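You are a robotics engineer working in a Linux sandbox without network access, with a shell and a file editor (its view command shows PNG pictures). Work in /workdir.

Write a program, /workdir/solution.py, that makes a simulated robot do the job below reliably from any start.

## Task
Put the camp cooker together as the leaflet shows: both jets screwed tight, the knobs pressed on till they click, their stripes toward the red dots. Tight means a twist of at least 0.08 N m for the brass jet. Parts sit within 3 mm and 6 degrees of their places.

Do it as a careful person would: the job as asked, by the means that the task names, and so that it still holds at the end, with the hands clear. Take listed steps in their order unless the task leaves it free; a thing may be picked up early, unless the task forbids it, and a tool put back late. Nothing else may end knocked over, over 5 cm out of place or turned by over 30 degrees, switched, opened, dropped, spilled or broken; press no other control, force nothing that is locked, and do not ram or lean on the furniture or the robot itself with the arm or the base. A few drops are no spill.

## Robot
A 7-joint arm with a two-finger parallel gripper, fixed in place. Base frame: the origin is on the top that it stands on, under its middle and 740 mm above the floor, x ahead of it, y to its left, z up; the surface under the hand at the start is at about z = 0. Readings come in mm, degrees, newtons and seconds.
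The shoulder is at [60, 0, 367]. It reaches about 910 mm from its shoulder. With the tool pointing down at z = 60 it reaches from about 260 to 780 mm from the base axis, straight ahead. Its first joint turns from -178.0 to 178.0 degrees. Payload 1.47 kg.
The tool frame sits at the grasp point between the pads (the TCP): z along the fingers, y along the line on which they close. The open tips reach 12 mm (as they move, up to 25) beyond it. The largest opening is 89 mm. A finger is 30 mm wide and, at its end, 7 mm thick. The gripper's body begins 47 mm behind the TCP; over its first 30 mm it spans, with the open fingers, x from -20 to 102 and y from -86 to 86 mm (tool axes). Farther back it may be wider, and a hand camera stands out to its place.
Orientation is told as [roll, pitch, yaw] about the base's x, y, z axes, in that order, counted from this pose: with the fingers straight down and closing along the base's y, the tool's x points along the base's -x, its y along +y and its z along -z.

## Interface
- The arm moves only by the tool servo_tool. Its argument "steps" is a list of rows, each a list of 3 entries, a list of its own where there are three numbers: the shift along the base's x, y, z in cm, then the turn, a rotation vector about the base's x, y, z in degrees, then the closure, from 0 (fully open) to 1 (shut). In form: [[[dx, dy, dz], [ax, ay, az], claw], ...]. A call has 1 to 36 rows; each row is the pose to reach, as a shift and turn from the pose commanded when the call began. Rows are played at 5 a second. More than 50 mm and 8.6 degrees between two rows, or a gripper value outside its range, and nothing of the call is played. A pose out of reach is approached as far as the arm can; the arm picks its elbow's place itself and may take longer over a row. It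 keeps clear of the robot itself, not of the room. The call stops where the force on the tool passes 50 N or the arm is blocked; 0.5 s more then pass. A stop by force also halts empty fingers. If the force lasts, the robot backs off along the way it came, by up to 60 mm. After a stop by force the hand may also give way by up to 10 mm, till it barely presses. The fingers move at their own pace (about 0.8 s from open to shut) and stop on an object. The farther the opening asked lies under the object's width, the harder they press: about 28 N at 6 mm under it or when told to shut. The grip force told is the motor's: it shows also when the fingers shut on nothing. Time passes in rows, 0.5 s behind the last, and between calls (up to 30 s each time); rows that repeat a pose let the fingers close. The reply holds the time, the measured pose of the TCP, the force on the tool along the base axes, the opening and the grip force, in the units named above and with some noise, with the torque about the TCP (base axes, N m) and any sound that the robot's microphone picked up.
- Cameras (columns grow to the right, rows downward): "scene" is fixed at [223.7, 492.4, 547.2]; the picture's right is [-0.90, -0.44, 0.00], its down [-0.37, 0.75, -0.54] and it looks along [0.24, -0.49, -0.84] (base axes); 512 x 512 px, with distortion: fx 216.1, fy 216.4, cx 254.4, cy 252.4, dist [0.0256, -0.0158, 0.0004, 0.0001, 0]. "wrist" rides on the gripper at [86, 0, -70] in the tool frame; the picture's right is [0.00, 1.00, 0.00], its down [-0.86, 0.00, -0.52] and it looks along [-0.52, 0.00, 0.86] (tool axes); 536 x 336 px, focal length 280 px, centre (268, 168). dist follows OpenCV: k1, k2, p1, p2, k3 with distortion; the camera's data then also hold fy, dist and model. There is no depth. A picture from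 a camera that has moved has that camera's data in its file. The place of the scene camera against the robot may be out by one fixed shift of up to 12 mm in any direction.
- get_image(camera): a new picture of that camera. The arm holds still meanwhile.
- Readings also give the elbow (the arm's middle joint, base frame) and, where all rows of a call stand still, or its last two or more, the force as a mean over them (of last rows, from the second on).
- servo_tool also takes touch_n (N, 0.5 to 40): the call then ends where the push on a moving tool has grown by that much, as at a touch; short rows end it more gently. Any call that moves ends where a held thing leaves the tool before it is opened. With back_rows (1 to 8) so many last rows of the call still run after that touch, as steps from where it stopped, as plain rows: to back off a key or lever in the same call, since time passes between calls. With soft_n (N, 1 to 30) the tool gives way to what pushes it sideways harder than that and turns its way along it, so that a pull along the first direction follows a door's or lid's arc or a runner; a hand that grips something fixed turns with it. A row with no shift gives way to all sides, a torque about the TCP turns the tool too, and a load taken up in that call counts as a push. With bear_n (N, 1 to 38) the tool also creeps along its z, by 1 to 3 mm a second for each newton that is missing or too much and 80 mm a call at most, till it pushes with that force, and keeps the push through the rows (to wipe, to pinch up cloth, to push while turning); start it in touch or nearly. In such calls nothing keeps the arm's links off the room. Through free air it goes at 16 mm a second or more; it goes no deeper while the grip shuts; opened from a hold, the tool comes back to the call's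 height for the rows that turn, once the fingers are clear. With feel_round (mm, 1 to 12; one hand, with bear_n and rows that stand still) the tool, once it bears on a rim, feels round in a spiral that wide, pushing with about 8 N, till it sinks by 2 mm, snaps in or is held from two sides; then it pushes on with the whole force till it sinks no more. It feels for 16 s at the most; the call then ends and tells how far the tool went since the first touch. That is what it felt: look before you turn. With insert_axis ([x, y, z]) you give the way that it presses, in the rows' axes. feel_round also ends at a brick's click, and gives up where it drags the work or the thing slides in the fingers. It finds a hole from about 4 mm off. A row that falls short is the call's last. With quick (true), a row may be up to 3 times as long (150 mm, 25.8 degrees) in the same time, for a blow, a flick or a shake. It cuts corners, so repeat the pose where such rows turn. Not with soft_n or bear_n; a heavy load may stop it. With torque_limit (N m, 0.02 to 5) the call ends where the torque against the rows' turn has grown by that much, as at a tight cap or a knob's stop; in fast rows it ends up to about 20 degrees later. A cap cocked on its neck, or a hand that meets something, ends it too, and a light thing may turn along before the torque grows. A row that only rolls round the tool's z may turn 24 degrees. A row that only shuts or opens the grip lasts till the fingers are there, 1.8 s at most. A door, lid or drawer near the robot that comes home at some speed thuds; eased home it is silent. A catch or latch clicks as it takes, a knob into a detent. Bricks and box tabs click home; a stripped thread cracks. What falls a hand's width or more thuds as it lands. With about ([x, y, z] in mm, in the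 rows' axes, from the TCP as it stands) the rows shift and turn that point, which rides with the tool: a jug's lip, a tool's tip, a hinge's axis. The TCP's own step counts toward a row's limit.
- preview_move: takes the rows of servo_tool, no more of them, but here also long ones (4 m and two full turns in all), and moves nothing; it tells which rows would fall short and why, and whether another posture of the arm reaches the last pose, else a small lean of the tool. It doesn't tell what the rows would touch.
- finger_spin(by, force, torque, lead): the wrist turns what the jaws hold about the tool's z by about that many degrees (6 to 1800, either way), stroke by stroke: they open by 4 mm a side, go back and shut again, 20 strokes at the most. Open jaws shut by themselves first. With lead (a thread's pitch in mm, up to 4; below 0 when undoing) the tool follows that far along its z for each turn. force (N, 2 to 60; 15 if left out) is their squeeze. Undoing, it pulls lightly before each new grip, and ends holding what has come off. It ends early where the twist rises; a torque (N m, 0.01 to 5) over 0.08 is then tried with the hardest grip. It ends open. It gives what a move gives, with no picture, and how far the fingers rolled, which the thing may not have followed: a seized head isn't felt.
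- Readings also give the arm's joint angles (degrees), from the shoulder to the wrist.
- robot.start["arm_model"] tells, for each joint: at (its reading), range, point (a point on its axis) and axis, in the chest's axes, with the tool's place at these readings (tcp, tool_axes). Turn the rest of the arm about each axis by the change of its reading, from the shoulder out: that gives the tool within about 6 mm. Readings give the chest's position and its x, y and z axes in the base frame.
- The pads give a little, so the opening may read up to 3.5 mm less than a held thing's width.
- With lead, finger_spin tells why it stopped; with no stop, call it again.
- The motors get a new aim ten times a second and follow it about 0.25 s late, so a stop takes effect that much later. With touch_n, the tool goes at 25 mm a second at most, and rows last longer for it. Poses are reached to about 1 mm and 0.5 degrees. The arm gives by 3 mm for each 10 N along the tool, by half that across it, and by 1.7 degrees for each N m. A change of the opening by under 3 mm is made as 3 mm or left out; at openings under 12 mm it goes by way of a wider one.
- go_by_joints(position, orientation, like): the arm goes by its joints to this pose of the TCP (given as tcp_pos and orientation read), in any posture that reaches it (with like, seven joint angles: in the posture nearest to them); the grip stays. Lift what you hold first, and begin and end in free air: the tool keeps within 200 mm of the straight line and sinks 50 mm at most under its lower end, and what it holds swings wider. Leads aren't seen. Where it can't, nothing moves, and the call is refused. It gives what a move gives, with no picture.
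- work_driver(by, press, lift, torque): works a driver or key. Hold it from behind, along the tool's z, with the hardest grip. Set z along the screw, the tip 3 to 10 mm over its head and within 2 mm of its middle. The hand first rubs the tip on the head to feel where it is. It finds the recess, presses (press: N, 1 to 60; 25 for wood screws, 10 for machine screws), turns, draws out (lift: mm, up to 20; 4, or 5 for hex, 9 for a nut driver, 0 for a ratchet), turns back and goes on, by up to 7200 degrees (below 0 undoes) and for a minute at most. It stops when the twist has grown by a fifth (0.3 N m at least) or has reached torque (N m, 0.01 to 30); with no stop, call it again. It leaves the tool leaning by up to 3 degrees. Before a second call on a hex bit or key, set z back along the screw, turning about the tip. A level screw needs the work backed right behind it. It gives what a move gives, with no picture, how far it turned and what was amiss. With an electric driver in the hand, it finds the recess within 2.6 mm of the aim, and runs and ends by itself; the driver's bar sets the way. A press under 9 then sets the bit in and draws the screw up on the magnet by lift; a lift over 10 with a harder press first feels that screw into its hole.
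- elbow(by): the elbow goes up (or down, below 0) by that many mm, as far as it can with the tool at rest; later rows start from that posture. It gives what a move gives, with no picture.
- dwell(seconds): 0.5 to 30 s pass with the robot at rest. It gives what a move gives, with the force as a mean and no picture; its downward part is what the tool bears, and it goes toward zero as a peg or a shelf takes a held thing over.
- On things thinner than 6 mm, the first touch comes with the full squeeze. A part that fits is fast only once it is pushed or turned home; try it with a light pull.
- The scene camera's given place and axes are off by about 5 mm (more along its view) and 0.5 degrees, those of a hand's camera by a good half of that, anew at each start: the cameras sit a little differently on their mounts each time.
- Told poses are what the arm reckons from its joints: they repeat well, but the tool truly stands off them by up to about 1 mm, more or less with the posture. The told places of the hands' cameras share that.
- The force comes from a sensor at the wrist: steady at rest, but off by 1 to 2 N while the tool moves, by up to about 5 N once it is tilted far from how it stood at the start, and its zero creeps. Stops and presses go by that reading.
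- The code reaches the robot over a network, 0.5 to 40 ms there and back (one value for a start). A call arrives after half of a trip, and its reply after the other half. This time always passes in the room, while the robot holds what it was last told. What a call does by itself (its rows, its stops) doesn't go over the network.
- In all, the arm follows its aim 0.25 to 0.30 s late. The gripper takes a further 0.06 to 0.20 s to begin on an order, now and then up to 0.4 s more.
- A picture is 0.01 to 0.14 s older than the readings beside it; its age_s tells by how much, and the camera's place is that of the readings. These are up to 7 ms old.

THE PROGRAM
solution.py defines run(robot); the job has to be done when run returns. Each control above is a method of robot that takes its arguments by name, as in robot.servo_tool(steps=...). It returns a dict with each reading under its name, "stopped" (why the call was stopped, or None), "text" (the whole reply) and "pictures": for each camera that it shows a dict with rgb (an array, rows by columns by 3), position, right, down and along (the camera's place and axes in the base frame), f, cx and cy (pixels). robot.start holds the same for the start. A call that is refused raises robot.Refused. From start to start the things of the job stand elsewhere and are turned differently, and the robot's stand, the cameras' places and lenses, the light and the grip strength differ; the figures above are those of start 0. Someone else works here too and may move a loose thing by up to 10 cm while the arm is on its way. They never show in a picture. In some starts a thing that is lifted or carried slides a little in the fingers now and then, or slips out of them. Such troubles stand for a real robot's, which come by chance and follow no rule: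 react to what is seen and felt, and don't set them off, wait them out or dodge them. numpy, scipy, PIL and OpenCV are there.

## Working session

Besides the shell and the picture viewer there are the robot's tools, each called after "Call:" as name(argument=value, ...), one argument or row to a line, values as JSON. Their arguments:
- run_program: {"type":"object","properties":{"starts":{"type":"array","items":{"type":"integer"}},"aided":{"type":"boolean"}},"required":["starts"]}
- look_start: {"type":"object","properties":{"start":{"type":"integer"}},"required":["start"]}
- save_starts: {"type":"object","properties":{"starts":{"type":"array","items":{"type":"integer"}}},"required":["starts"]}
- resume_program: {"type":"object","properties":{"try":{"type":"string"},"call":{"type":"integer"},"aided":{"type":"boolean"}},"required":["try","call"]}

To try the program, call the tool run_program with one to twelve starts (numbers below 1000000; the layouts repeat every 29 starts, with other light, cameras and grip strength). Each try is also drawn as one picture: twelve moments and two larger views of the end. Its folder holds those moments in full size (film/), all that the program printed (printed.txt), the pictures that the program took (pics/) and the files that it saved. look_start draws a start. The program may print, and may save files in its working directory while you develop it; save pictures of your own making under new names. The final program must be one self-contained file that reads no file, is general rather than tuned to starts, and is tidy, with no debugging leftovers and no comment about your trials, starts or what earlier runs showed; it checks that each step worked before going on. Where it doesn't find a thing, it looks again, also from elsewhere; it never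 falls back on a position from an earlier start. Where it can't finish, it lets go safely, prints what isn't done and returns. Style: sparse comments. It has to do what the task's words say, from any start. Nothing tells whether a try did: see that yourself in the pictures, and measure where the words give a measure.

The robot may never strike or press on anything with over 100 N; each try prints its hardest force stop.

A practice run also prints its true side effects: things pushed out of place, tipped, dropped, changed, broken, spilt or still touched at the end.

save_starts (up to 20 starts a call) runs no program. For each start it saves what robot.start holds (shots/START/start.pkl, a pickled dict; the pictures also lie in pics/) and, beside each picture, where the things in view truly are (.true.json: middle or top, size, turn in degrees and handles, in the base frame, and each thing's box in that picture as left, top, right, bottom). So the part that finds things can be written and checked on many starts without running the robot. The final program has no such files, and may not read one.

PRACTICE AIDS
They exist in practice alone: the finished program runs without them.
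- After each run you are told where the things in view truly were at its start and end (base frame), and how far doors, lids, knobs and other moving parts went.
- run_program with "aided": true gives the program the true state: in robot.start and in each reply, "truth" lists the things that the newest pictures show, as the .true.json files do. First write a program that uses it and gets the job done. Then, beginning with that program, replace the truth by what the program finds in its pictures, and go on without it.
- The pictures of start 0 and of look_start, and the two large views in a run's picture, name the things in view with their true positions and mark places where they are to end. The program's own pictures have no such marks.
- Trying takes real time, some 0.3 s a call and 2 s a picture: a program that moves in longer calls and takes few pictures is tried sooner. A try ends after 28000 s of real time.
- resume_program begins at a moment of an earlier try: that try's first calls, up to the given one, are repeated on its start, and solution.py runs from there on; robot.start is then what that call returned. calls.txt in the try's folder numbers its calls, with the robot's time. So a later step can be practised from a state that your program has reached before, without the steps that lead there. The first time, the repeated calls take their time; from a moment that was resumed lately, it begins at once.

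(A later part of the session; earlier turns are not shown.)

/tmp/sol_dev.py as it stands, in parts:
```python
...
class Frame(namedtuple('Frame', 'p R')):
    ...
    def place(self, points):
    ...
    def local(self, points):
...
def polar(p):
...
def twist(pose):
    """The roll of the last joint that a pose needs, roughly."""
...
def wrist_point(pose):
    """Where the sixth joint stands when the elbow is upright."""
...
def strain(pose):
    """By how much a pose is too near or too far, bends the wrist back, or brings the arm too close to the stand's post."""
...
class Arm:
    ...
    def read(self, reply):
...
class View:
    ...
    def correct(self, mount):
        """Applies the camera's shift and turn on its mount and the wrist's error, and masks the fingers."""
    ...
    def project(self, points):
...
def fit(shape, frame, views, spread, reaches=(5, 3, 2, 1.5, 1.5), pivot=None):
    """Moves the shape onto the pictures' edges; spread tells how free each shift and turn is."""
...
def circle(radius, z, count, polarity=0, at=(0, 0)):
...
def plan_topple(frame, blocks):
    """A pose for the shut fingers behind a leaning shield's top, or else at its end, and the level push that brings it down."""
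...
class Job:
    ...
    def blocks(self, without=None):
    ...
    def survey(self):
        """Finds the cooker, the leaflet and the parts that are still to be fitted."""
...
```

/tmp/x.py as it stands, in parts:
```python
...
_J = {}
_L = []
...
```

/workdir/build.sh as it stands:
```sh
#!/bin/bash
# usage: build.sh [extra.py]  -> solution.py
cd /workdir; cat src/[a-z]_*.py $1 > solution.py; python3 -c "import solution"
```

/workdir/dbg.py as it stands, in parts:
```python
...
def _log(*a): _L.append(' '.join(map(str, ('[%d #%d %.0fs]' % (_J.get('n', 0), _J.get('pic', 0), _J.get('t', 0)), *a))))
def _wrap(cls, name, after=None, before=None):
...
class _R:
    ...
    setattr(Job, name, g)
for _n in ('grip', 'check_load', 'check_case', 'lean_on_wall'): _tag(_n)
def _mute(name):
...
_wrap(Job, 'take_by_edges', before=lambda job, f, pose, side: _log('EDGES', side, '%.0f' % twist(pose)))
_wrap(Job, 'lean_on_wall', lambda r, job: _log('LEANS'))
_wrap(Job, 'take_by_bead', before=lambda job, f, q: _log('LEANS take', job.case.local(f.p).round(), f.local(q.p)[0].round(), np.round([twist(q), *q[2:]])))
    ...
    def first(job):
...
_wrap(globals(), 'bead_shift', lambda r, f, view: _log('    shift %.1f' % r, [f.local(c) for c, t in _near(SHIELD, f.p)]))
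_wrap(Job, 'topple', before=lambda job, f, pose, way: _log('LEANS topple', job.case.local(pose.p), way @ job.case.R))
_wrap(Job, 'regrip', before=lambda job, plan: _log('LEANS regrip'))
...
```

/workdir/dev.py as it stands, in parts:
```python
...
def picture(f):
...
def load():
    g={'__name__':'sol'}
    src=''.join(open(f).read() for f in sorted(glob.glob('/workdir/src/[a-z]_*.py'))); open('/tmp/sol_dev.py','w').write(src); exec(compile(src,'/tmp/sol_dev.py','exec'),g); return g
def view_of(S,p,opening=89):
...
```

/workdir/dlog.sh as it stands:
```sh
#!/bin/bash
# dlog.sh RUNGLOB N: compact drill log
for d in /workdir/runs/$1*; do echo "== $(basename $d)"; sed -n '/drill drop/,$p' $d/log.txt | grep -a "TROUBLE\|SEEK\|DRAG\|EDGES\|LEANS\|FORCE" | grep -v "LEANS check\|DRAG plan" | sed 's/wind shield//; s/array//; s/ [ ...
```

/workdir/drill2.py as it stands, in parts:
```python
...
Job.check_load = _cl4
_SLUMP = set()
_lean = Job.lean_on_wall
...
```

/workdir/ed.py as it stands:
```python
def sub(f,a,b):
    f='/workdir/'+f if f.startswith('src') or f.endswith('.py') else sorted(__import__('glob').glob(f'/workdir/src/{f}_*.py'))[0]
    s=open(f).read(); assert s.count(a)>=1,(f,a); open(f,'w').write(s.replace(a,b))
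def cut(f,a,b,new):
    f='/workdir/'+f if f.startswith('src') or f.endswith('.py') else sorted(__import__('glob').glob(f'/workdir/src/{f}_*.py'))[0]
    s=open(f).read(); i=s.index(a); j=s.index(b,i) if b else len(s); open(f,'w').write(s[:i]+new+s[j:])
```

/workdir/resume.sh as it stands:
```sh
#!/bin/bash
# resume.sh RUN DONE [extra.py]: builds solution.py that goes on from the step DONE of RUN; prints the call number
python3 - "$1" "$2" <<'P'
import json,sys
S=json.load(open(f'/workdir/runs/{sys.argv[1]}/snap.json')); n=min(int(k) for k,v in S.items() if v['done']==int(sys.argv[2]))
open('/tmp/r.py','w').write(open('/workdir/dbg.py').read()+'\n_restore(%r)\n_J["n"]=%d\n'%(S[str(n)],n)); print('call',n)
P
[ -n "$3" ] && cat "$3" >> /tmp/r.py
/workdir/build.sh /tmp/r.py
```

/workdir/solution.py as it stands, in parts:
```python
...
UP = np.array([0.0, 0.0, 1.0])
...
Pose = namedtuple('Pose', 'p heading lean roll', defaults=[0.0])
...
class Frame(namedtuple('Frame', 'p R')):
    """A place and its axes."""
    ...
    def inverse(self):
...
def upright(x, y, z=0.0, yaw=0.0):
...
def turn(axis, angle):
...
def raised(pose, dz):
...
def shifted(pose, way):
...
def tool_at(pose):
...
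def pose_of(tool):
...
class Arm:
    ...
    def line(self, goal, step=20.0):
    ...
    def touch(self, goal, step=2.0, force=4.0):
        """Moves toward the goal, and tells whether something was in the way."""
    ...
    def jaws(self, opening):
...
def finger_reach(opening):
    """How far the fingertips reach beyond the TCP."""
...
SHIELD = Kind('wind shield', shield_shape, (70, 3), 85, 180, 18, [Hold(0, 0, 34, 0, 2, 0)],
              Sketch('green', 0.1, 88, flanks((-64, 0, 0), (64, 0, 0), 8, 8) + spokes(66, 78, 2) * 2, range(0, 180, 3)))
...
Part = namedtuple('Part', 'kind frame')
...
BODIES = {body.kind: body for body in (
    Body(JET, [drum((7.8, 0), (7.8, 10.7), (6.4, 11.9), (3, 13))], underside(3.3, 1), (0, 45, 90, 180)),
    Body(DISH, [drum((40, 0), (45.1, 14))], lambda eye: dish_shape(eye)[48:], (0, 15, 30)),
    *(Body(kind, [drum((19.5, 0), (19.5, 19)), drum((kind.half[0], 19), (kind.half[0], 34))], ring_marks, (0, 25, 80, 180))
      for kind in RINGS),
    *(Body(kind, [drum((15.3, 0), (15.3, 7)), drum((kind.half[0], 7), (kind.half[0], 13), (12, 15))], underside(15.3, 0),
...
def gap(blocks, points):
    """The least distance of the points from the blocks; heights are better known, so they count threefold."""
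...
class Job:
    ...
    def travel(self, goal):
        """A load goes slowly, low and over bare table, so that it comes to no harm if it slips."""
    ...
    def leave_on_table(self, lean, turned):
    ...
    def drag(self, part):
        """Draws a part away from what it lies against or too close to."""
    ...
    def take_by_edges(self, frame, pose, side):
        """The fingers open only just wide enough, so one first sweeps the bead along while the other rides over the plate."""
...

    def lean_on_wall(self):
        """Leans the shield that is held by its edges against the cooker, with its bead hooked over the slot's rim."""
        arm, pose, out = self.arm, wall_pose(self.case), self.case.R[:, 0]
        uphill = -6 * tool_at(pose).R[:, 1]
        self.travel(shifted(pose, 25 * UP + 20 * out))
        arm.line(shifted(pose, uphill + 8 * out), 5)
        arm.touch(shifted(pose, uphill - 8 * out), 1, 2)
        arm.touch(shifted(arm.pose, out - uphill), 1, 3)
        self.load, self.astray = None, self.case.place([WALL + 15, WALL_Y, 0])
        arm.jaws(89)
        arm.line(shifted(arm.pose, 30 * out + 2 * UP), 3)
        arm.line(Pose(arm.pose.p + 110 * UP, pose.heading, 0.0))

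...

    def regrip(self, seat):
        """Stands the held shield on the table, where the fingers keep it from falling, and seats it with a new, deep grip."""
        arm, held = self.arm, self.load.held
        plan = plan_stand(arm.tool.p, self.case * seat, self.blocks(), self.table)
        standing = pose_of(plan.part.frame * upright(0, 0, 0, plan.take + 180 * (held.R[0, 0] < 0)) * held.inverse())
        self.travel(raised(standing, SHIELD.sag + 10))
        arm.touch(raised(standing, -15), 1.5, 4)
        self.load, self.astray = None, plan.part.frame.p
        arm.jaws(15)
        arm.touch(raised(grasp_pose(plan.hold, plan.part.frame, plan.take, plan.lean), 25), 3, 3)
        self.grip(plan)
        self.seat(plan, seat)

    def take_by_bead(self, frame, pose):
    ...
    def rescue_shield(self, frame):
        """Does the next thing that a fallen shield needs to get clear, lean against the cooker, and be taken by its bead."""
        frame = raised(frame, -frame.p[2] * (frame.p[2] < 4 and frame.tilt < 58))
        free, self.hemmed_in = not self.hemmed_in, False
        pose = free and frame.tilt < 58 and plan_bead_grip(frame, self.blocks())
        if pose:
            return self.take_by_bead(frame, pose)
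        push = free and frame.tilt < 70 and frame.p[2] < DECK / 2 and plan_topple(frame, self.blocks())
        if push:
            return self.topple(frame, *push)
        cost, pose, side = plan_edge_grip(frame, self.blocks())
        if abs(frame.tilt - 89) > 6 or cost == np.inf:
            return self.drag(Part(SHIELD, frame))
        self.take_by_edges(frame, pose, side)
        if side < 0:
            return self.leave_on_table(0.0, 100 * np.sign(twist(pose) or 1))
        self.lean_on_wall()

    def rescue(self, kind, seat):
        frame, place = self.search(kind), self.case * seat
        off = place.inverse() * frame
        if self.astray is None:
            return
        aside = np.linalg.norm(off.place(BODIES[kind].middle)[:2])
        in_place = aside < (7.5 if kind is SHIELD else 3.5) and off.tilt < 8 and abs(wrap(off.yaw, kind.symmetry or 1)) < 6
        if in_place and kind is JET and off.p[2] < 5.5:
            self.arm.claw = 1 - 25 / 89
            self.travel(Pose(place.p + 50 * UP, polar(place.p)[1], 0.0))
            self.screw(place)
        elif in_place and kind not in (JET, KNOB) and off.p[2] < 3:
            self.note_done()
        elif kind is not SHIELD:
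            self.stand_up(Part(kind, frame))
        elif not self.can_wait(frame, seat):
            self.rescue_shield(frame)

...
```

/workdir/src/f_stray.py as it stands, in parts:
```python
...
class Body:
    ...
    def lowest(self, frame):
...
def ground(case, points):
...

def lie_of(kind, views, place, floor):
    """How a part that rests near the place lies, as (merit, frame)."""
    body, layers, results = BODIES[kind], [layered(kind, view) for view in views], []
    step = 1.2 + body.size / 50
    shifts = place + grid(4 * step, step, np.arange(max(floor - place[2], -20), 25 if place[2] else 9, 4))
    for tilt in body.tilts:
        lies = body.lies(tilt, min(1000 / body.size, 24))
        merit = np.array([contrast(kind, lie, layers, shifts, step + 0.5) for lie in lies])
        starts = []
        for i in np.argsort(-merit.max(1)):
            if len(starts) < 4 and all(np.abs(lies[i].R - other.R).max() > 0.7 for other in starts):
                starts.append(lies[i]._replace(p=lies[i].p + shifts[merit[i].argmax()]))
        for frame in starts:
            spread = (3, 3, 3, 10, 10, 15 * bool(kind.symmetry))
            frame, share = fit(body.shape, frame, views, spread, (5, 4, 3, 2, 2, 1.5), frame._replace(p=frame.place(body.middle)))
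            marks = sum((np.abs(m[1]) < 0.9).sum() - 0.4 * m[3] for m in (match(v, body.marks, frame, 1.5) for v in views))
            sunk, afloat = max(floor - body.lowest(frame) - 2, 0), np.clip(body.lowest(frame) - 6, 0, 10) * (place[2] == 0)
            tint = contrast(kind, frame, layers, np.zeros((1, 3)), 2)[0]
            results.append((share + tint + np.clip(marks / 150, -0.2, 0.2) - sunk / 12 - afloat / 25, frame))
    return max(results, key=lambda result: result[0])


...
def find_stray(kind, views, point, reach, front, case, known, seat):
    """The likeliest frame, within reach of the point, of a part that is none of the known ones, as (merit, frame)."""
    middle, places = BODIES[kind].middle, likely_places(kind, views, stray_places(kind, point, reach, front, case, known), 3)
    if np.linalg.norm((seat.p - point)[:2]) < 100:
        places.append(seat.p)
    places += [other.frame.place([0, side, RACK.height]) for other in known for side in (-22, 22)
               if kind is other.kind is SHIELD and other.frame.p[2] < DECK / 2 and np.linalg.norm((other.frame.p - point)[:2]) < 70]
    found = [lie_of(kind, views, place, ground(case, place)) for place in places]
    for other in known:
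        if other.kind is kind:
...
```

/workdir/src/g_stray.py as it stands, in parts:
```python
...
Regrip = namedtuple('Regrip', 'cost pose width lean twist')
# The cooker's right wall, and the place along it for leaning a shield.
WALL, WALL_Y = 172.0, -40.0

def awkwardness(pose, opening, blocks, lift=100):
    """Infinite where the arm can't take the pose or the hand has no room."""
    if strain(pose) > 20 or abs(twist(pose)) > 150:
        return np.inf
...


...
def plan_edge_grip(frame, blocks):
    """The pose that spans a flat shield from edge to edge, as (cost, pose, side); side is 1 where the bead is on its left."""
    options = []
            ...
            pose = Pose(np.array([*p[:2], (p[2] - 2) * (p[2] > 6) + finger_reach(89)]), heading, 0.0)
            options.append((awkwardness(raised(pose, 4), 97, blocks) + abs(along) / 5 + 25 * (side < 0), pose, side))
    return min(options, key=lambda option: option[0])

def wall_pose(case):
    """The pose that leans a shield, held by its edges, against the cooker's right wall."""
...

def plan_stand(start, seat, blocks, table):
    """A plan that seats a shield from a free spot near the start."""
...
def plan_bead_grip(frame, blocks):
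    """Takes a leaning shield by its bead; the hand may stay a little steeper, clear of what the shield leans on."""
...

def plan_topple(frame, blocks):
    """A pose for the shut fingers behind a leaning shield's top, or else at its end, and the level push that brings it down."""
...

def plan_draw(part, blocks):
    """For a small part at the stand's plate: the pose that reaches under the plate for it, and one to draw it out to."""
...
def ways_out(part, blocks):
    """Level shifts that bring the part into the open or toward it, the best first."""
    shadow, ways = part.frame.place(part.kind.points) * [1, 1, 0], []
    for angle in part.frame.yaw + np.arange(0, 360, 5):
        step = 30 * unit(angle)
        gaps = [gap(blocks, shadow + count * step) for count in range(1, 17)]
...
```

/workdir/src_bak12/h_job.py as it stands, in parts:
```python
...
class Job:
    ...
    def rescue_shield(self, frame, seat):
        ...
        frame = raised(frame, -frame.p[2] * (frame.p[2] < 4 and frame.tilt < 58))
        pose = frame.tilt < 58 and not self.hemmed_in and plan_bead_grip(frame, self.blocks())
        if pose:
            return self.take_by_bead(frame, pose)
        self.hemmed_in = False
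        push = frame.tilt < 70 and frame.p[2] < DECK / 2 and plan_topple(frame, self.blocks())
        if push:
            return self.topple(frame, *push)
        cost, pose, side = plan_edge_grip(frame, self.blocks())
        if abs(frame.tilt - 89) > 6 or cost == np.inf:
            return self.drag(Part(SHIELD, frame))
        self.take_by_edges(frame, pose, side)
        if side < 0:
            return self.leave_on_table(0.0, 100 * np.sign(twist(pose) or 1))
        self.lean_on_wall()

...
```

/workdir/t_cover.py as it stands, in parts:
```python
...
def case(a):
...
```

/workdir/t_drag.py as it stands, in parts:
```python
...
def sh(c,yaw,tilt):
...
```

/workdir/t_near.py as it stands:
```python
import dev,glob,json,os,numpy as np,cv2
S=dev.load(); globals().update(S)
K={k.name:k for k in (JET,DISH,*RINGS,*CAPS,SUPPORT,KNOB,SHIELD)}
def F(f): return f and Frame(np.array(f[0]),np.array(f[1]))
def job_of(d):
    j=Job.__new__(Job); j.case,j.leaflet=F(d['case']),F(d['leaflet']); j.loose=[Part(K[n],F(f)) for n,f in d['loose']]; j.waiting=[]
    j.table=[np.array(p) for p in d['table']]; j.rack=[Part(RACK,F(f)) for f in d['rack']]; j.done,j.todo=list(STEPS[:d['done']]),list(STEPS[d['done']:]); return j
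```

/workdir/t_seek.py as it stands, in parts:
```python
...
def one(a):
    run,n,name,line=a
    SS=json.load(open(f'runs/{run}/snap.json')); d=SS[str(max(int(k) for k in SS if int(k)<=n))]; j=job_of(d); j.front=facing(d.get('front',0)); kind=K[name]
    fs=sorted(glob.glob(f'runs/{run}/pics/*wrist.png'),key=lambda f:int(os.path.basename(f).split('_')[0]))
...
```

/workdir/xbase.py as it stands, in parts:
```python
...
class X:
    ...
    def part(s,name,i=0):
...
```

View /workdir/v/a.png

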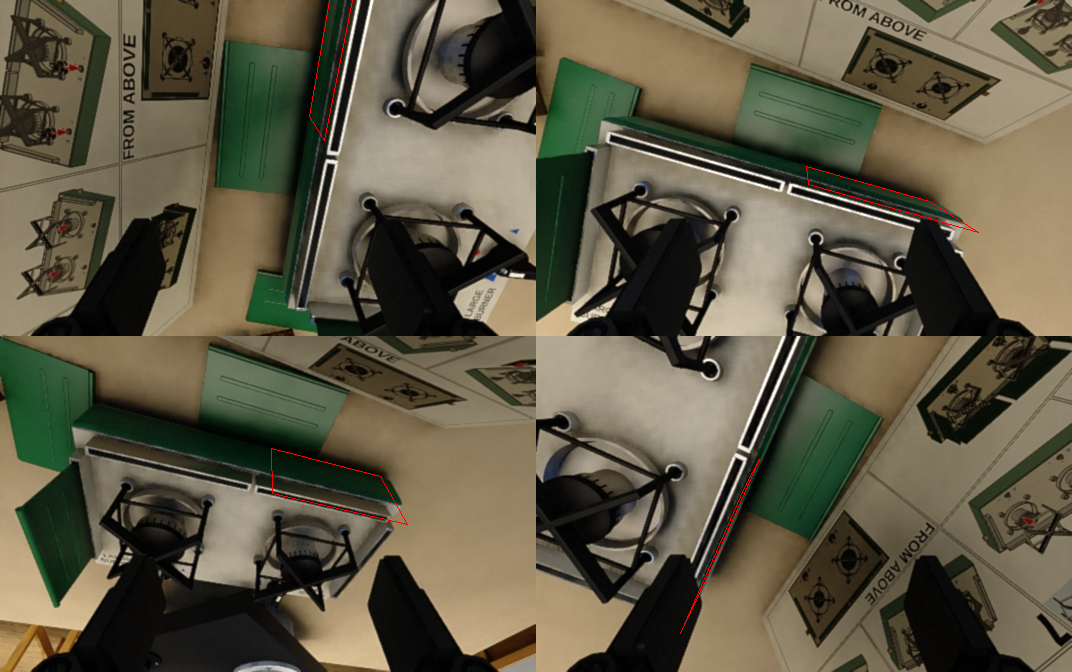

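```bash
cd /workdir && export OMP_NUM_THREADS=1 OPENBLAS_NUM_THREADS=1; ./py <<'E'
from ed import *
sub('src/f_stray.py',"def lie_of(kind, views, place, floor):","def lie_of(kind, views, place, case):")
sub('src/f_stray.py',"    step = 1.2 + body.size / 50\n","    step, floor = 1.2 + body.size / 50, ground(case, place)\n")
sub('src/f_stray.py',"""            sunk, afloat = max(floor - body.lowest(frame) - 2, 0), np.clip(body.lowest(frame) - 6, 0, 10) * (place[2] == 0)
""","""            sunk = max(max(floor, ground(case, frame.place(body.middle))) - body.lowest(frame) - 2, 0)
            afloat = np.clip(body.lowest(frame) - 6, 0, 10) * (place[2] == 0)
""")
sub('src/f_stray.py',"lie_of(kind, views, place, ground(case, place))","lie_of(kind, views, place, case)")
E
python3 t_seek.py 112_start53:542,570,595; ./py <<'E'
exec(open('t_near.py').read())
run='112_start53'; d=json.load(open(f'runs/{run}/snap.json'))['486']; j=job_of(d)
fs=sorted(glob.glob(f'runs/{run}/pics/*wrist.png'),key=lambda f:int(os.path.basename(f).split('_')[0])); ims=[]
for f in fs[112:114]:
    v=dev.view_of(S,dev.picture(f)); v.correct(np.array(d['mount'])); c,_=fit(case_shape,j.case,[v],(3,3,.5,.05,.05,.5))
    im=cv2.resize(np.clip(v.rgb*1.3,0,255).astype(np.uint8)[:,:,::-1],None,fx=3,fy=3,interpolation=cv2.INTER_CUBIC).copy()
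    P=lambda q:tuple(((v.project(c.place(q))+.5)*3).astype(int).tolist())
    for x in range(50,171,20): cv2.circle(im,P([x,105,78]),2,(0,0,255),-1)
    x,y=P([125,105,78]); ims.append(im[y-120:y+130,x-220:x+220])
cv2.imwrite('v/a.png',np.hstack(ims))
E
```

```text
112_start53 542 shield 1.28 35 68 true 89 2 now 0.99 36 69
112_start53 570 shield 1.34 35 67 true 89 2 now 1.01 29 47
112_start53 595 shield 1.27 35 68 true 89 2 now 1.1 6 89
```

View /workdir/v/a.png

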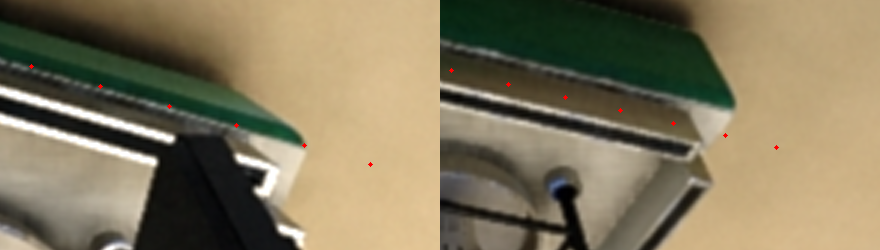

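```bash
cd /workdir && export OMP_NUM_THREADS=1 OPENBLAS_NUM_THREADS=1; ls -d runs/09[2-7]*/pics runs/073*/pics 2>/dev/null | tr '\n' ' '; timeout 560 python3 t_seek.py 112_start51:525,579,640,716,784 112_start85:531,546 112_start55:413,650 $(ls -d runs/096* runs/073_start9[34] | xargs -n1 basename) 2>&1 | cut -c1-90
```

```text
runs/073_start93/pics runs/073_start94/pics runs/073_start95/pics runs/073_start96/pics runs/092_start103/pics runs/093_start103/pics runs/094_start103/pics runs/095_start103/pics runs/096_start103/pics runs/097_start49/pics runs/097_start50/pics runs/097_start51/pics runs/097_start53/pics runs/097_start55/pics 112_start51 525 shield 1.47 4 100 true 102 21 now 1.39 5 100
112_start51 579 shield 1.54 6 5 true 5 97 now 1.87 1 5
112_start51 640 shield 1.08 7 1 true 3 116 now 1.52 3 3
112_start51 716 shield 1.99 1 109 true 108 15 now 2.0 1 109
112_start51 784 shield 1.45 3 22 true 23 40 now 1.6 4 28
112_start85 531 shield 1.75 2 45 true 45 31 now 0.8 131 91
112_start85 546 shield 1.41 5 53 true 46 30 now 1.88 2 47
112_start55 413 shield 1.7 1 44 true 46 30 now 1.48 4 50
112_start55 650 shield 1.59 2 23 true 23 40 now 1.68 1 23
073_start93 153 p dish 2.11 1 1 true 0 7 now 0.68 137 16
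073_start93 225 p dish 2.01 1 0 true 0 80 now 2.01 1 1
073_start93 250 p dish 2.14 1 1 true 0 7 now 0.69 201 26
073_start94 118 ss jet 1.91 1 1 true 0 7 now 0.82 171 52
073_start94 181 p dish 2.02 1 0 true 0 80 now 2.02 1 1
073_start94 206 p dish 2.18 1 1 true 0 7 now 0.51 213 37
073_start94 269 p dish 1.92 1 21 true 22 78 now 1.91 1 21
073_start94 296 p dish 2.18 1 0 true 0 7 now 0.48 195 33
096_start103 381 shield 2.04 1 90 true 90 27 now 1.96 1 90
096_start103 450 shield 2.07 1 90 true 90 27 now 2.08 1 90
096_start103 492 shield 1.27 3 21 true 23 40 now 1.34 9 30
```

```bash
cd /workdir && export OMP_NUM_THREADS=1 OPENBLAS_NUM_THREADS=1; sed -i 's/if int(k)<=n/if int(k)<n/' t_seek.py; sed -i "s#glob.glob('/workdir/src/#glob.glob('/workdir/'+os.environ.get('SRC','src')+'/#" dev.py; python3 t_seek.py 073_start93:153,250 073_start94:118,206,296 | cut -c1-90; echo old; SRC=src_bak12 python3 t_seek.py 112_start85:531 112_start51:784 096_start103:492 112_start55:413
```

```text
073_start93 153 p dish 2.11 1 1 true 0 7 now 2.11 1 1
073_start93 250 p dish 2.14 1 1 true 0 7 now 2.15 1 1
073_start94 118 ss jet 1.91 1 1 true 0 7 now 1.94 1 1
073_start94 206 p dish 2.18 1 1 true 0 7 now 2.18 1 1
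073_start94 296 p dish 2.18 1 0 true 0 7 now 0.48 195 33
old
112_start85 531 shield 1.75 2 45 true 45 31 now 0.8 131 91
112_start51 784 shield 1.45 3 22 true 23 40 now 1.6 4 28
096_start103 492 shield 1.27 3 21 true 23 40 now 1.34 9 30
112_start55 413 shield 1.7 1 44 true 46 30 now 1.48 4 50
```

```bash
cd /workdir && cat > rs.sh <<'E'
#!/bin/bash
# rs.sh RUN DONE X Y UNTIL: resume build with a fresh survey and a stray point
cat drill2.py > /tmp/e.py
cat >> /tmp/e.py <<P
_J['lines']=0; _J['until']=$5
_first0 = Job.survey
def _again(job):
    _first0(job); job.survey(); job.astray = np.array([$3, $4, 0.])
Job.survey = _again
Job.can_wait = lambda *a: False
_L.append('drill drop')
P
./resume.sh $1 $2 /tmp/e.py
E
chmod +x rs.sh; ./rs.sh 112_start85 13 354 360 14
```

```text
call 497
```

Call:
resume_program(
  try="112_start85",
  call=531,
  aided=true,
)

```text
start 85: the program ran to its end; ended at 1542 s after 123 calls; force stops 0; side effects: none; picture: runs/115_start85/film.png
truly, at the start (base frame, mm): cooker case middle [350.0, 156.0, 39.0], turned -97.0 degrees; drip dish middle [104.0, 613.0, 7.0], turned 5.0 degrees; large burner ring middle [376.0, -326.0, 17.0], turned -159.0 degrees; large burner cap middle [124.0, -206.0, 8.0], turned -99.0 degrees; pan support middle [143.0, 287.0, 31.0], turned 179.0 degrees; drip dish middle [433.0, -133.0, 7.0], turned -91.0 degrees; small burner ring middle [316.0, -205.0, 17.0], turned -87.0 degrees; small burner cap middle [195.0, -92.0, 8.0], turned -117.0 degrees; pan support middle [544.0, -278.0, 31.0], turned -28.0 degrees; wind shield middle [295.0, 467.0, 49.0], turned -101.0 degrees; wind shield middle [336.0, 459.0, 49.0], turned -101.0 degrees; wind shield middle [377.0, 451.0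, 49.0], turned -101.0 degrees; wind shield middle [419.0, 444.0, 49.0], turned -101.0 degrees; gas knob middle [578.0, -131.0, 13.0], turned -40.0 degrees; gas knob middle [304.0, -97.0, 13.0], turned 80.0 degrees; cooker leaflet middle [645.0, 154.0, 133.0], turned -89.0 degrees
truly, at the end (base frame, mm): cooker case middle [343.0, 157.0, 39.0], turned -95.0 degrees; drip dish middle [362.0, 242.0, 62.0], turned -14.0 degrees; large burner ring middle [362.0, 242.0, 74.0], turned -74.0 degrees; large burner cap middle [363.0, 243.0, 93.0], turned 6.0 degrees; pan support middle [348.0, 83.0, 86.0], turned 85.0 degrees; drip dish middle [349.0, 83.0, 62.0], turned -59.0 degrees; small burner ring middle [347.0, 84.0, 74.0], turned -33.0 degrees; small burner cap middle [348.0, 83.0, 93.0], turned -73.0 degrees; pan support middle [363.0, 242.0, 86.0], turned -5.0 degrees; wind shield middle [292.0, 471.0, 49.0], turned -104.0 degrees; wind shield middle [366.0, 323.0, 98.0], turned 175.0 degrees; wind shield middle [352.0, 678.0, 2.0], turned 5.0 degrees; wind shield middle [444.0, 231.0, 98.0], turned -95.0 degrees; gas knob middle [254.0, 92.0, 70.0], turned -96.0 degrees; gas knob middle [269.0, 251.0, 70.0], turned -95.0 degrees; cooker leaflet middle [645.0, 154.0, 133.0], turned -89.0 degrees

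END 1542.3 todo []
```

```bash
cd /workdir && ./dlog.sh 115 40; ./rs.sh 112_start55 14 466 -45 15
```

```text
== 115_start85
[540 #14] SEEK 1.28 [354 363 34] tilt 54 [[354 360 31.], 45]
[540 #14] DRAG
[576 #22] SEEK 1.86 [236 366 29] tilt 45 [[236 367 30.], 46]
[576 #22] LEANS take [-221. -137. -0.] -54 [-56. -0. 45.]
[582 #22] LEANS regrip
call 580
```

Call:
resume_program(
  try="112_start55",
  call=704,
  aided=true,
)

```text
start 55: the program ran to its end; ended at 2564 s after 387 calls; force stops 1, the hardest at 66 N; side effects: none; picture: runs/116_start55/film.png
truly, at the start (base frame, mm): cooker case middle [305.0, 35.0, 39.0], turned -92.0 degrees; drip dish middle [79.0, 433.0, 7.0], turned 100.0 degrees; large burner ring middle [599.0, -296.0, 17.0], turned -106.0 degrees; large burner cap middle [173.0, -252.0, 8.0], turned -113.0 degrees; pan support middle [116.0, 288.0, 31.0], turned 173.0 degrees; drip dish middle [459.0, -207.0, 7.0], turned -91.0 degrees; small burner ring middle [286.0, -322.0, 17.0], turned 61.0 degrees; small burner cap middle [200.0, -339.0, 8.0], turned -11.0 degrees; pan support middle [442.0, -398.0, 31.0], turned 2.0 degrees; wind shield middle [387.0, 388.0, 49.0], turned -107.0 degrees; wind shield middle [427.0, 375.0, 49.0], turned -107.0 degrees; wind shield middle [468.0, 363.0, 49.0], turned -107.0 degrees; wind shield middle [508.0, 350.0, 49.0], turned -107.0 degrees; brass jet middle [260.0, -184.0, 7.0], turned -126.0 degrees; gas knob middle [205.0, -423.0, 13.0], turned -52.0 degrees; brass jet middle [436.0, -304.0, 7.0], turned -56.0 degrees
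truly, at the end (base frame, mm): cooker case middle [304.0, 35.0, 39.0], turned -92.0 degrees; drip dish middle [319.0, 121.0, 62.0], turned 28.0 degrees; large burner ring middle [320.0, 121.0, 74.0], turned -78.0 degrees; large burner cap middle [319.0, 121.0, 93.0], turned -15.0 degrees; pan support middle [319.0, 121.0, 86.0], turned 88.0 degrees; drip dish middle [314.0, -39.0, 62.0], turned -72.0 degrees; small burner ring middle [314.0, -38.0, 74.0], turned 99.0 degrees; small burner cap middle [314.0, -38.0, 93.0], turned 48.0 degrees; pan support middle [313.0, -38.0, 86.0], turned 88.0 degrees; wind shield middle [318.0, 202.0, 98.0], turned 178.0 degrees; wind shield middle [400.0, 116.0, 98.0], turned -92.0 degrees; wind shield middle [268.0, -160.0, 30.0], turned 3.0 degrees; gas knob middle [225.0, 125.0, 70.0], turned -92.0 degrees; gas knob middle [220.0, -35.0, 70.0], turned -92.0 degrees; cooker leaflet middle [633.0, 7.0, 133.0], turned -94.0 degrees; shield rack middle [450.0, 416.0, 13.0], turned -101.0 degrees
Trying again: stopped in row 1: the force on the tool passed its limit at 66 N (the readings are from after the stop); the commanded pose is now the measured one

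END 2564.1 todo []
```

```bash
cd /workdir; ./dlog.sh 116 40; ./rs.sh 112_start53 13 230 449 14
```

```text
== 116_start55
[629 #14] SEEK 1.87 [465 -45 0] tilt 88 [[466 -45 2.], 89]
[629 #14] DRAG
[648 #18] SEEK 2.10 [ 464 -221 1] tilt 89 [[ 465 -222 2.], 89]
[648 #18] EDGES 1 109
[668 #18] LEANS
[686 #22] SEEK 1.51 [ 264 -150 29] tilt 51 [[ 265 -154 31.], 45]
[686 #22] LEANS topple [148 -89 77] [100. 51 -0. ]
[734 #30] SEEK 1.77 [ 264 -156 27] tilt 49 [[ 266 -159 30.], 46]
[734 #30] DRAG
[773 #38] SEEK 1.73 [ 264 -156 27] tilt 49 [[ 265 -159 30.], 46]
[773 #38] LEANS topple [158 -91 80] [97 55. -0. ]
[796 #42] SEEK 1.76 [ 272. -174 0] tilt 89 [[ 272 -175 2.], 89]
[796 #42] DRAG
[820 #46] SEEK 2.10 [ 329. -268 1] tilt 88 [[ 329 -269 2.], 89]
[820 #46] EDGES 1 49
[836 #46] LEANS
[856 #50] SEEK 1.56 [ 265 -154 27] tilt 46 [[ 266 -155 30.], 46]
[856 #50] LEANS topple [154 -87 83] [100. 49 -0. ]
[865 #50] STOP FORCE 1, the hardest at 66 N servo_tool stopped in row 1: the force o
[865 #50] TROUBLE stopped in row 1: the force on the tool passed its limit at 66 N t
[891 #54] SEEK 1.63 [ 265 -154 27] tilt 49 [[ 266 -156 30.], 46]
[891 #54] LEANS topple [153 -89. 79] [99 51 -0. ]
[937 #62] SEEK 1.86 [ 267 -160 28] tilt 45 [[ 268 -160 30.], 46]
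[937 #62] DRAG
call 486
```

```bash
cd /workdir; grep -a -v "elbow" runs/116_start55/log.txt | sed -n '/^\[648 /,/^\[734 /p;/^\[820 /,/^\[866 /p' | cut -c1-200; echo; grep -a -B6 "LEANS$" runs/112_start55/log.txt runs/112_start51/log.txt | cut -d- -f2- | cut -c1-100; grep -a SURVEY runs/116_start55/log.txt
```

```text
[648 #18 1806s] SEEK wind shield 2.10 [ 464.7 -221.6    1.3] tilt 89 [(array([ 465., -222.,    2.]), 89)]
[648 #18 1806s] EDGES 1 109
[656 #18 1840s]     touch [0.3 0.2 4.3] [-1.2  0.6  1. ] w 88.9
[664 #18 1861s]     touch [-0.  -4.9 -0. ] [0.1 0.2 3.8] w 85.0
[668 #18 1869s] LEANS
[686 #22 1894s] SEEK wind shield 1.51 [ 264.2 -150.4   29.6] tilt 51 [(array([ 265., -154.,   31.]), 45)]
[686 #22 1894s] LEANS topple [148.3 -89.5  77.2] [100.   51.4  -0. ]
[694 #22 1928s]     touch [ 0.1  0.7 14.7] [-0.2  0.3 -0.3] w 0.0
[696 #22 1931s]     touch [-43.   86.3  -0.7] [-2.9 -1.3  0.2] w 0.0
[734 #30 2003s] SEEK wind shield 1.77 [ 264.7 -156.9   27.3] tilt 49 [(array([ 266., -159.,   30.]), 46)]
[820 #46 2232s] SEEK wind shield 2.10 [ 329.  -268.8    1.2] tilt 88 [(array([ 329., -269.,    2.]), 89)]
[820 #46 2232s] EDGES 1 49
[825 #46 2261s]     touch [-0.1 -0.   4.4] [-0.5  0.   0.3] w 88.9
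[832 #46 2278s]     touch [-0.1 -4.8 -0. ] [0.6 0.6 3. ] w 85.0
[836 #46 2286s] LEANS
[856 #50 2313s] SEEK wind shield 1.56 [ 265.9 -154.3   27.3] tilt 46 [(array([ 266., -155.,   30.]), 46)]
[856 #50 2313s] LEANS topple [154.5 -87.8  83.3] [100.   49.6  -0. ]
[864 #50 2350s]     touch [0.8 0.1 8.2] [0.7 0.  0.8] w 0.0
[865 #50 2351s] STOP FORCE  1, the hardest at 66 N servo_tool stopped in row 1: the force on the tool passed its limit at 66 N (the  [215.5, -110.0, 81.6] [-29.6, -5.8, -6.8, 177.1, -19.4, 17.0, -15.7
[865 #50 2351s] STOP servo_tool stopped in row 1: the force on the tool passed its limit at 66 N (the readings are from after the stop); the commanded pose is now the measured one [215.5, -110.0, 81.6
[865 #50 2351s] TROUBLE stopped in row 1: the force on the tool passed its limit at 66 N (the readings are from after the stop); the commanded pose is now the measured one
[891 #54 2385s] SEEK wind shield 1.63 [ 265.7 -154.2   27.2] tilt 49 [(array([ 266., -156.,   30.]), 46)]
[891 #54 2385s] LEANS topple [153.4 -89.   79.5] [99.8 51.9 -0. ]
[899 #54 2420s]     touch [ 0.2 -0.1 11.8] [-0.3  0.3  1.3] w 0.0
[901 #54 2423s]     touch [-44.3  87.3  -0.5] [-3.7 -5.5 -1.5] w 0.0
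[937 #62 2494s] SEEK wind shield 1.86 [ 267.5 -160.3   28.7] tilt 45 [(array([ 268., -160.,   30.]), 46)]
[937 #62 2494s] DRAG
[937 #62 2494s] DRAG plan [ 303.1 -174.6   38.1] 38 0 [ -2.4 -60.    0. ]
[939 #62 2518s]     touch [ 0.2 -0.5 46.8] [-0.5  0.1 -0.3] w 0.0
[951 #63 2538s]     check_case [ 0.1  0.  -0.1] [ 0. -0.  0.] 0.59
[951 #63 2538s]       bead -4.5 [(array([-0.5, -2.1, 41.6]), 5)]
[957 #64 2547s]       bead -0.5 [(array([ 0.4,  0.9, 42.6]), 0)]
[960 #65 2553s]     check_case [-0.3 -0.3 -0.1] [ 0.  -0.   0.1] 0.61
[960 #65 2553s]       bead 5.0 [(array([-1.9,  3.2, 41.6]), 5)]
[966 #66 2562s]       bead -1.0 [(array([-1.8, -0.8, 42.6]), 0)]

[589 #121 1364s] DRAG plan [419.3 283.5  25.3] 57 0 [ 58.  -15.5   0. ]
[594 #121 1394s]     touch [ 0.2  0.5 10.2] [-0.7  0.1  0.6] w 0.0
[609 #125 1424s] SEEK wind shield 2.07 [471.2 273.4   1.2] tilt 88 [(array([472., 274.,   2.]), 89)]
[609 #125 1424s] EDGES 1 52
[617 #125 1458s]     touch [-0.2  0.4  4.3] [-0.8  0.2  0.2] w 88.9
[626 #125 1483s]     touch [ 0.2 -4.1 -0.5] [0.4 0.7 3.2] w 85.0
runs/112_start55/log.txt:[630 #125 1491s] LEANS
-
[716 #134 1570s] DRAG plan [215.  378.6  37.7] 67 0 [-52. -30.   0.]
[719 #134 1600s]     touch [-0.2  0.6  8. ] [-0.5  0.3  1. ] w 0.0
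[738 #138 1633s] SEEK wind shield 2.14 [195.3 382.1   1.4] tilt 88 [(array([196., 383.,   2.]), 89)]
[738 #138 1633s] EDGES 1 -22
[743 #138 1661s]     touch [0.2 0.2 3.7] [-0.5  0.9  0.1] w 88.7
[758 #138 1691s]     touch [ 0.2 -3.9  0.4] [-0.4  0.  -1.1] w 84.7
runs/112_start51/log.txt:[762 #138 1699s] LEANS
-
[1307 #262 3088s]   rest (array([ 351.2, -211.6,   15.5]), 100)
[1310 #262 3097s]     touch [ 0.8 -0.5  2.4] [-0.4  1.2  0.8] w 84.7
[1328 #266 3123s] SEEK wind shield 2.11 [ 351.8 -211.7    1.6] tilt 88 [(array([ 352., -212.,    2.]
[1328 #266 3123s] EDGES 1 -80
[1333 #266 3148s]     touch [-0.1  0.2  3.8] [-0.3  1.5 -0.1] w 88.7
[1345 #266 3172s]     touch [-0.3 -4.4  0.2] [-0.7  0.8 -0.6] w 84.7
runs/112_start51/log.txt:[1349 #266 3181s] LEANS
[612 #10 1697s] SURVEY 0 of 2 [307.6  41.5   0.1] -91.7 [-0.7 -1.2 -2.1  0.  -0.1  0.1  0.   0.  -0.1] [538.  14.   0.]
```

```bash
cd /workdir && grep -a "STOP FORCE" runs/116_start55/log.txt | cut -c120-; for r in 110 111 108; do grep -a -h "DRAG out" runs/${r}_*/log.txt; done; ./py <<'E'
exec(open('t_drag.py').read().split('for r,k')[0])
j=job_of(json.load(open('runs/112_start55/snap.json'))['580'])
for dy in (90,-90):
    f=sh((266,-155,30),j.case.yaw+dy,46)
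    if j.case.local(f.p)[0]>200:
        pose,way=plan_topple(f,j.blocks()); print(pose,twist(pose),strain(pose),polar(wrist_point(pose)),wrist_point(pose))
E
```

```text
at 66 N (the  [215.5, -110.0, 81.6] [-29.6, -5.8, -6.8, 177.1, -19.4, 17.0, -15.7] [-0.2, 0.1, -0.2]
[124 #27 807s] DRAG out [137.8 -88.8  29. ] 5.0 39
[302 #48 709s] DRAG out [ 110.  -130.1   29.6] 270.0 39
[193 #34 444s] DRAG out [  28.7 -135.1   32.1] 265.0 35
[338 #55 811s] DRAG out [ 115.6 -133.4   29.7] 310.0 35
Pose(p=array([ 215., -111.,   84.]), heading=np.float64(358.2984625866244), lean=9, roll=0.0) 33.89555505961084 0.0 (np.float64(148.62943186791037), np.float64(-29.77176926551468)) [189. -74. 338.]
```

```bash
cd /workdir && cp -r src src_bak13 && ./py <<'E'
from ed import *
G='src/g_stray.py'
cut(G,"# The cooker's right wall","\n\ndef awkwardness","""# Where a shield's foot goes for the shield to lean on a corner of the cooker, with half of its bead free.
LEANINGS = [upright(172 * x, 104 * y, 0, yaw) * Frame(np.array([0, 54, 7.5]), turn('x', 47))
            for x in (-1, 1) for y in (-1, 1) for yaw in (-90 * x, 90 - 90 * y)]
""")
cut(G,"def wall_pose","def plan_stand",'''def plan_lean(case, held, blocks):
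    """The pose that leans a shield, held by its edges, on one of the cooker's corners."""
    options = []
    for leaning in (case * leaning for leaning in LEANINGS):
        tool = min((leaning * upright(0, 0, 0, yaw) * held.inverse() for yaw in (0, 180)), key=lambda tool: tool.R[2, 2])
        room = gap(blocks, leaning.place([(x, 0, z) for x in range(-80, 81, 10) for z in (-15, 0, 15, 30)]))
        if room > 8:
            options.append((awkwardness(pose_of(tool), 89, blocks) + abs(polar(leaning.p)[0] - 400) / 30 - room / 10, leaning, tool))
    for cost, leaning, tool in sorted(options, key=lambda option: option[0]):
        if cost < np.inf and plan_bead_grip(raised(leaning, -leaning.p[2]), blocks):
            return pose_of(tool)
    return None


''')
cut(G,"def plan_topple","def plan_draw","")
sub(G," + abs(along) / 5 + 25 * (side < 0), pose, side))"," + abs(along) / 5, pose, side))")
sub(G,'"""Level shifts that bring the part into the open or toward it, the best first."""','"""Level shifts that bring the part into the open or toward it, the best first; a leaning shield only slides endwise."""')
sub(G,"np.arange(0, 360, 5):\n        step = 30","np.arange(0, 360, 180 if part.kind is SHIELD and part.frame.tilt < 58 else 5):\n        step = 30")
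cut('h',"    def lean_on_wall","    def regrip",'''    def lean_on_cooker(self, pose):
        arm, back = self.arm, -tool_at(pose).R[:, 2]
        self.travel(raised(pose, 30))
        arm.touch(pose, 1.5, 2)
        self.load, self.astray = None, arm.tool.place(self.load.held.place(BODIES[SHIELD].middle))
        arm.jaws(89)
        arm.line(shifted(arm.pose, 30 * back), 3)
        arm.line(Pose(arm.pose.p + 110 * UP, pose.heading, 0.0))

''')
cut('h',"        free, self.hemmed_in = not","    def rescue(self",'''        pose = frame.tilt < 58 and not self.hemmed_in and plan_bead_grip(frame, self.blocks())
        if pose:
            return self.take_by_bead(frame, pose)
        self.hemmed_in = False
        cost, pose, side = plan_edge_grip(frame, self.blocks())
        if abs(frame.tilt - 89) > 6 or cost == np.inf:
            return self.drag(Part(SHIELD, frame))
        self.take_by_edges(frame, pose, side)
        leaning = plan_lean(self.case, self.load.held, self.blocks())
        if leaning is None:
            return self.leave_on_table(0.0, 100 * np.sign(twist(pose) or 1))
        self.lean_on_cooker(leaning)

''')
s=open('dbg.py').read().replace("'check_case', 'lean_on_wall'","'check_case'").replace("_wrap(Job, 'lean_on_wall', lambda r, job: _log('LEANS'))","_wrap(Job, 'lean_on_cooker', lambda r, job, q: _log('LEANS', job.case.local(q.p).round(), np.round([twist(q), *q[2:]])))")
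s='\n'.join(l for l in s.split('\n') if "'topple'" not in l); open('dbg.py','w').write(s)
s=open('drill2.py').read(); open('drill2.py','w').write(s[:s.index('_SLUMP = set()')])
E
./build.sh; grep -n "WALL" solution.py; ./py <<'E'
exec(open('t_drag.py').read().split('for r,k')[0])
for p in sorted(glob.glob('runs/098*/snap.json')+glob.glob('runs/112*/snap.json')):
    SS=json.load(open(p)); print(p[9:16],end=' ')
    for done in (12,15):
        ds=[v for v in SS.values() if v['done']==done]
        if not ds: continue
        j=job_of(ds[0]); B=j.blocks()
        for side in (1,-1):
            f=sh((400,0,2),0,-89*side); held=tool_at(Pose(np.array([400,0,finger_reach(89)+.8]),0,0.)).inverse()*f
            q=plan_lean(j.case,held,B); print(q and (j.case.local(q.p)[:2],round(twist(q)),round(awkwardness(q,89,B))),end=' ')
    print()
E
```

```text
start52 (array([202., 104.]), 17, 3) None (array([202., 104.]), 17, 3) None 
start54 (array([202., 104.]), 25, 3) (array([ 202., -104.]), -131, 2) (array([202., 104.]), 25, 3) (array([ 202., -104.]), -131, 2) 
start56 (array([202., 104.]), 1, 3) (array([-172., -134.]), 20, 0) (array([202., 104.]), 1, 3) (array([-172., -134.]), 20, 0) 
start57 (array([-202., -104.]), 113, 2) (array([-202., -104.]), -67, 1) (array([-202., -104.]), 112, 2) (array([-202., -104.]), -68, 1) 
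start78 (array([-202., -104.]), 114, 2) (array([-172., -134.]), 22, 0) (array([-202., -104.]), 114, 2) (array([-172., -134.]), 22, 0) 
start79 (array([ 202., -104.]), 62, 0) (array([ 202., -104.]), -118, 2) (array([ 202., -104.]), 62, 0) (array([ 202., -104.]), -118, 2) 
start80 (array([-202., -104.]), 114, 2) (array([-202., -104.]), -66, 1) (array([-202., -104.]), 114, 2) (array([-202., -104.]), -66, 1) 
start84 (array([-202., -104.]), 119, 2) (array([-202., -104.]), -61, 0) (array([-202., -104.]), 119, 2) (array([-202., -104.]), -61, 0) 
start51 (array([-202., -104.]), 114, 2) (array([-202., -104.]), -66, 1) (array([-202., -104.]), 114, 2) (array([-202., -104.]), -66, 1) 
start53 (array([-202., -104.]), 121, 2) (array([-202., -104.]), -59, 0) 
start55 (array([-202., -104.]), 119, 2) (array([-202., -104.]), -61, 0) 
start85 (array([202., 104.]), 2, 3) (array([-172., -134.]), 20, 0) 
```

```bash
cd /workdir && ./rs.sh 112_start55 14 466 -45 15
```

```text
call 580
```

Call:
resume_program(
  try="112_start55",
  call=704,
  aided=true,
)

```text
start 55: the program ran to its end; ended at 2706 s after 446 calls; force stops 1, the hardest at 111 N; side effects: none; picture: runs/117_start55/film.png
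truly, at the start (base frame, mm): cooker case middle [305.0, 35.0, 39.0], turned -92.0 degrees; drip dish middle [79.0, 433.0, 7.0], turned 100.0 degrees; large burner ring middle [599.0, -296.0, 17.0], turned -106.0 degrees; large burner cap middle [173.0, -252.0, 8.0], turned -113.0 degrees; pan support middle [116.0, 288.0, 31.0], turned 173.0 degrees; drip dish middle [459.0, -207.0, 7.0], turned -91.0 degrees; small burner ring middle [286.0, -322.0, 17.0], turned 61.0 degrees; small burner cap middle [200.0, -339.0, 8.0], turned -11.0 degrees; pan support middle [442.0, -398.0, 31.0], turned 2.0 degrees; wind shield middle [387.0, 388.0, 49.0], turned -107.0 degrees; wind shield middle [427.0, 375.0, 49.0], turned -107.0 degrees; wind shield middle [468.0, 363.0, 49.0], turned -107.0 degrees; wind shield middle [508.0, 350.0, 49.0], turned -107.0 degrees; brass jet middle [260.0, -184.0, 7.0], turned -126.0 degrees; gas knob middle [205.0, -423.0, 13.0], turned -52.0 degrees; brass jet middle [436.0, -304.0, 7.0], turned -56.0 degrees
truly, at the end (base frame, mm): cooker case middle [326.0, 33.0, 39.0], turned -96.0 degrees; drip dish middle [348.0, 118.0, 62.0], turned 24.0 degrees; large burner ring middle [349.0, 119.0, 74.0], turned -77.0 degrees; large burner cap middle [350.0, 119.0, 93.0], turned -12.0 degrees; pan support middle [347.0, 119.0, 86.0], turned 84.0 degrees; drip dish middle [331.0, -41.0, 62.0], turned -77.0 degrees; small burner ring middle [330.0, -41.0, 74.0], turned 95.0 degrees; small burner cap middle [330.0, -40.0, 93.0], turned 43.0 degrees; pan support middle [330.0, -41.0, 86.0], turned 84.0 degrees; wind shield middle [353.0, 199.0, 98.0], turned 174.0 degrees; wind shield middle [429.0, 106.0, 98.0], turned -96.0 degrees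; wind shield middle [194.0, 305.0, 2.0], turned -150.0 degrees; gas knob middle [255.0, 129.0, 70.0], turned -96.0 degrees; gas knob middle [237.0, -30.0, 70.0], turned -97.0 degrees; cooker leaflet middle [633.0, 7.0, 133.0], turned -94.0 degrees; shield rack middle [450.0, 416.0, 13.0], turned -101.0 degrees
Trying again: the force on the tool passed its limit at 111 N (the readings are from after the stop); the commanded pose is now the measured one
Trying again: stopped in row 34: the held thing left the tool; the commanded pose is now the measured one
Trying again: stopped in row 11: the held thing left the tool; the commanded pose is now the measured one

END 2706.4 todo []
```

```bash
cd /workdir && ./dlog.sh 117 40
```

```text
== 117_start55
[629 #14] SEEK 1.92 [465 -45 0] tilt 89 [[466 -45 2.], 89]
[629 #14] DRAG
[648 #18] SEEK 2.11 [ 464. -221 1] tilt 88 [[ 465 -222 2.], 89]
[648 #18] EDGES -1 -71
[670 #18] LEANS [-204. -104. 45.] [-61. 0. -41.]
[689 #22] SEEK 1.49 [210. 239 31] tilt 48 [[210 242 34.], 44]
[689 #22] LEANS take [-226. -103. -0.] -19 [138. -16. -39.]
[691 #22] STOP FORCE 1, the hardest at 111 N go_by_joints the force on the tool pass
[691 #22] TROUBLE the force on the tool passed its limit at 111 N the readings are f
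[691 #22] DRAG? no, untangle False [ 55. -10. -37. 170. -52. 19. -122.] [310. 106. 1
[731 #30] SEEK 2.06 [191 331 1] tilt 87 [[192 332 2.], 89]
[731 #30] EDGES -1 -12
[746 #30] LEANS [-204. -104. 46.] [-60. 0. -40.]
[781 #38] SEEK 2.05 [191. 298 1] tilt 88 [[191 299 2.], 89]
[781 #38] EDGES -1 -28
[795 #38] LEANS [-204. -104. 46.] [-61. 0. -41.]
[828 #46] SEEK 2.08 [185 312 1] tilt 88 [[185 313 2.], 89]
[828 #46] EDGES -1 -22
[842 #46] LEANS [-204. -104. 46.] [-61. 0. -41.]
[873 #54] SEEK 2.06 [187 302 1] tilt 88 [[188 303 2.], 89]
[873 #54] EDGES -1 -22
[887 #54] LEANS [-204. -104. 46.] [-61. 0. -41.]
[920 #62] SEEK 2.09 [184 309 1] tilt 88 [[185 310 2.], 89]
[920 #62] EDGES -1 -22
[934 #62] LEANS [-204. -104. 45.] [-61. 0. -41.]
[965 #70] SEEK 2.10 [196 311 1] tilt 88 [[197 313 2.], 89]
[965 #70] EDGES -1 -20
[975 #70] TROUBLE stopped in row 34: the held thing left the tool; the commanded pos
[993 #74] SEEK 2.09 [201 302 1] tilt 88 [[202 303 2.], 89]
[993 #74] EDGES -1 -23
[1004 #74] TROUBLE stopped in row 11: the held thing left the tool; the commanded po
```

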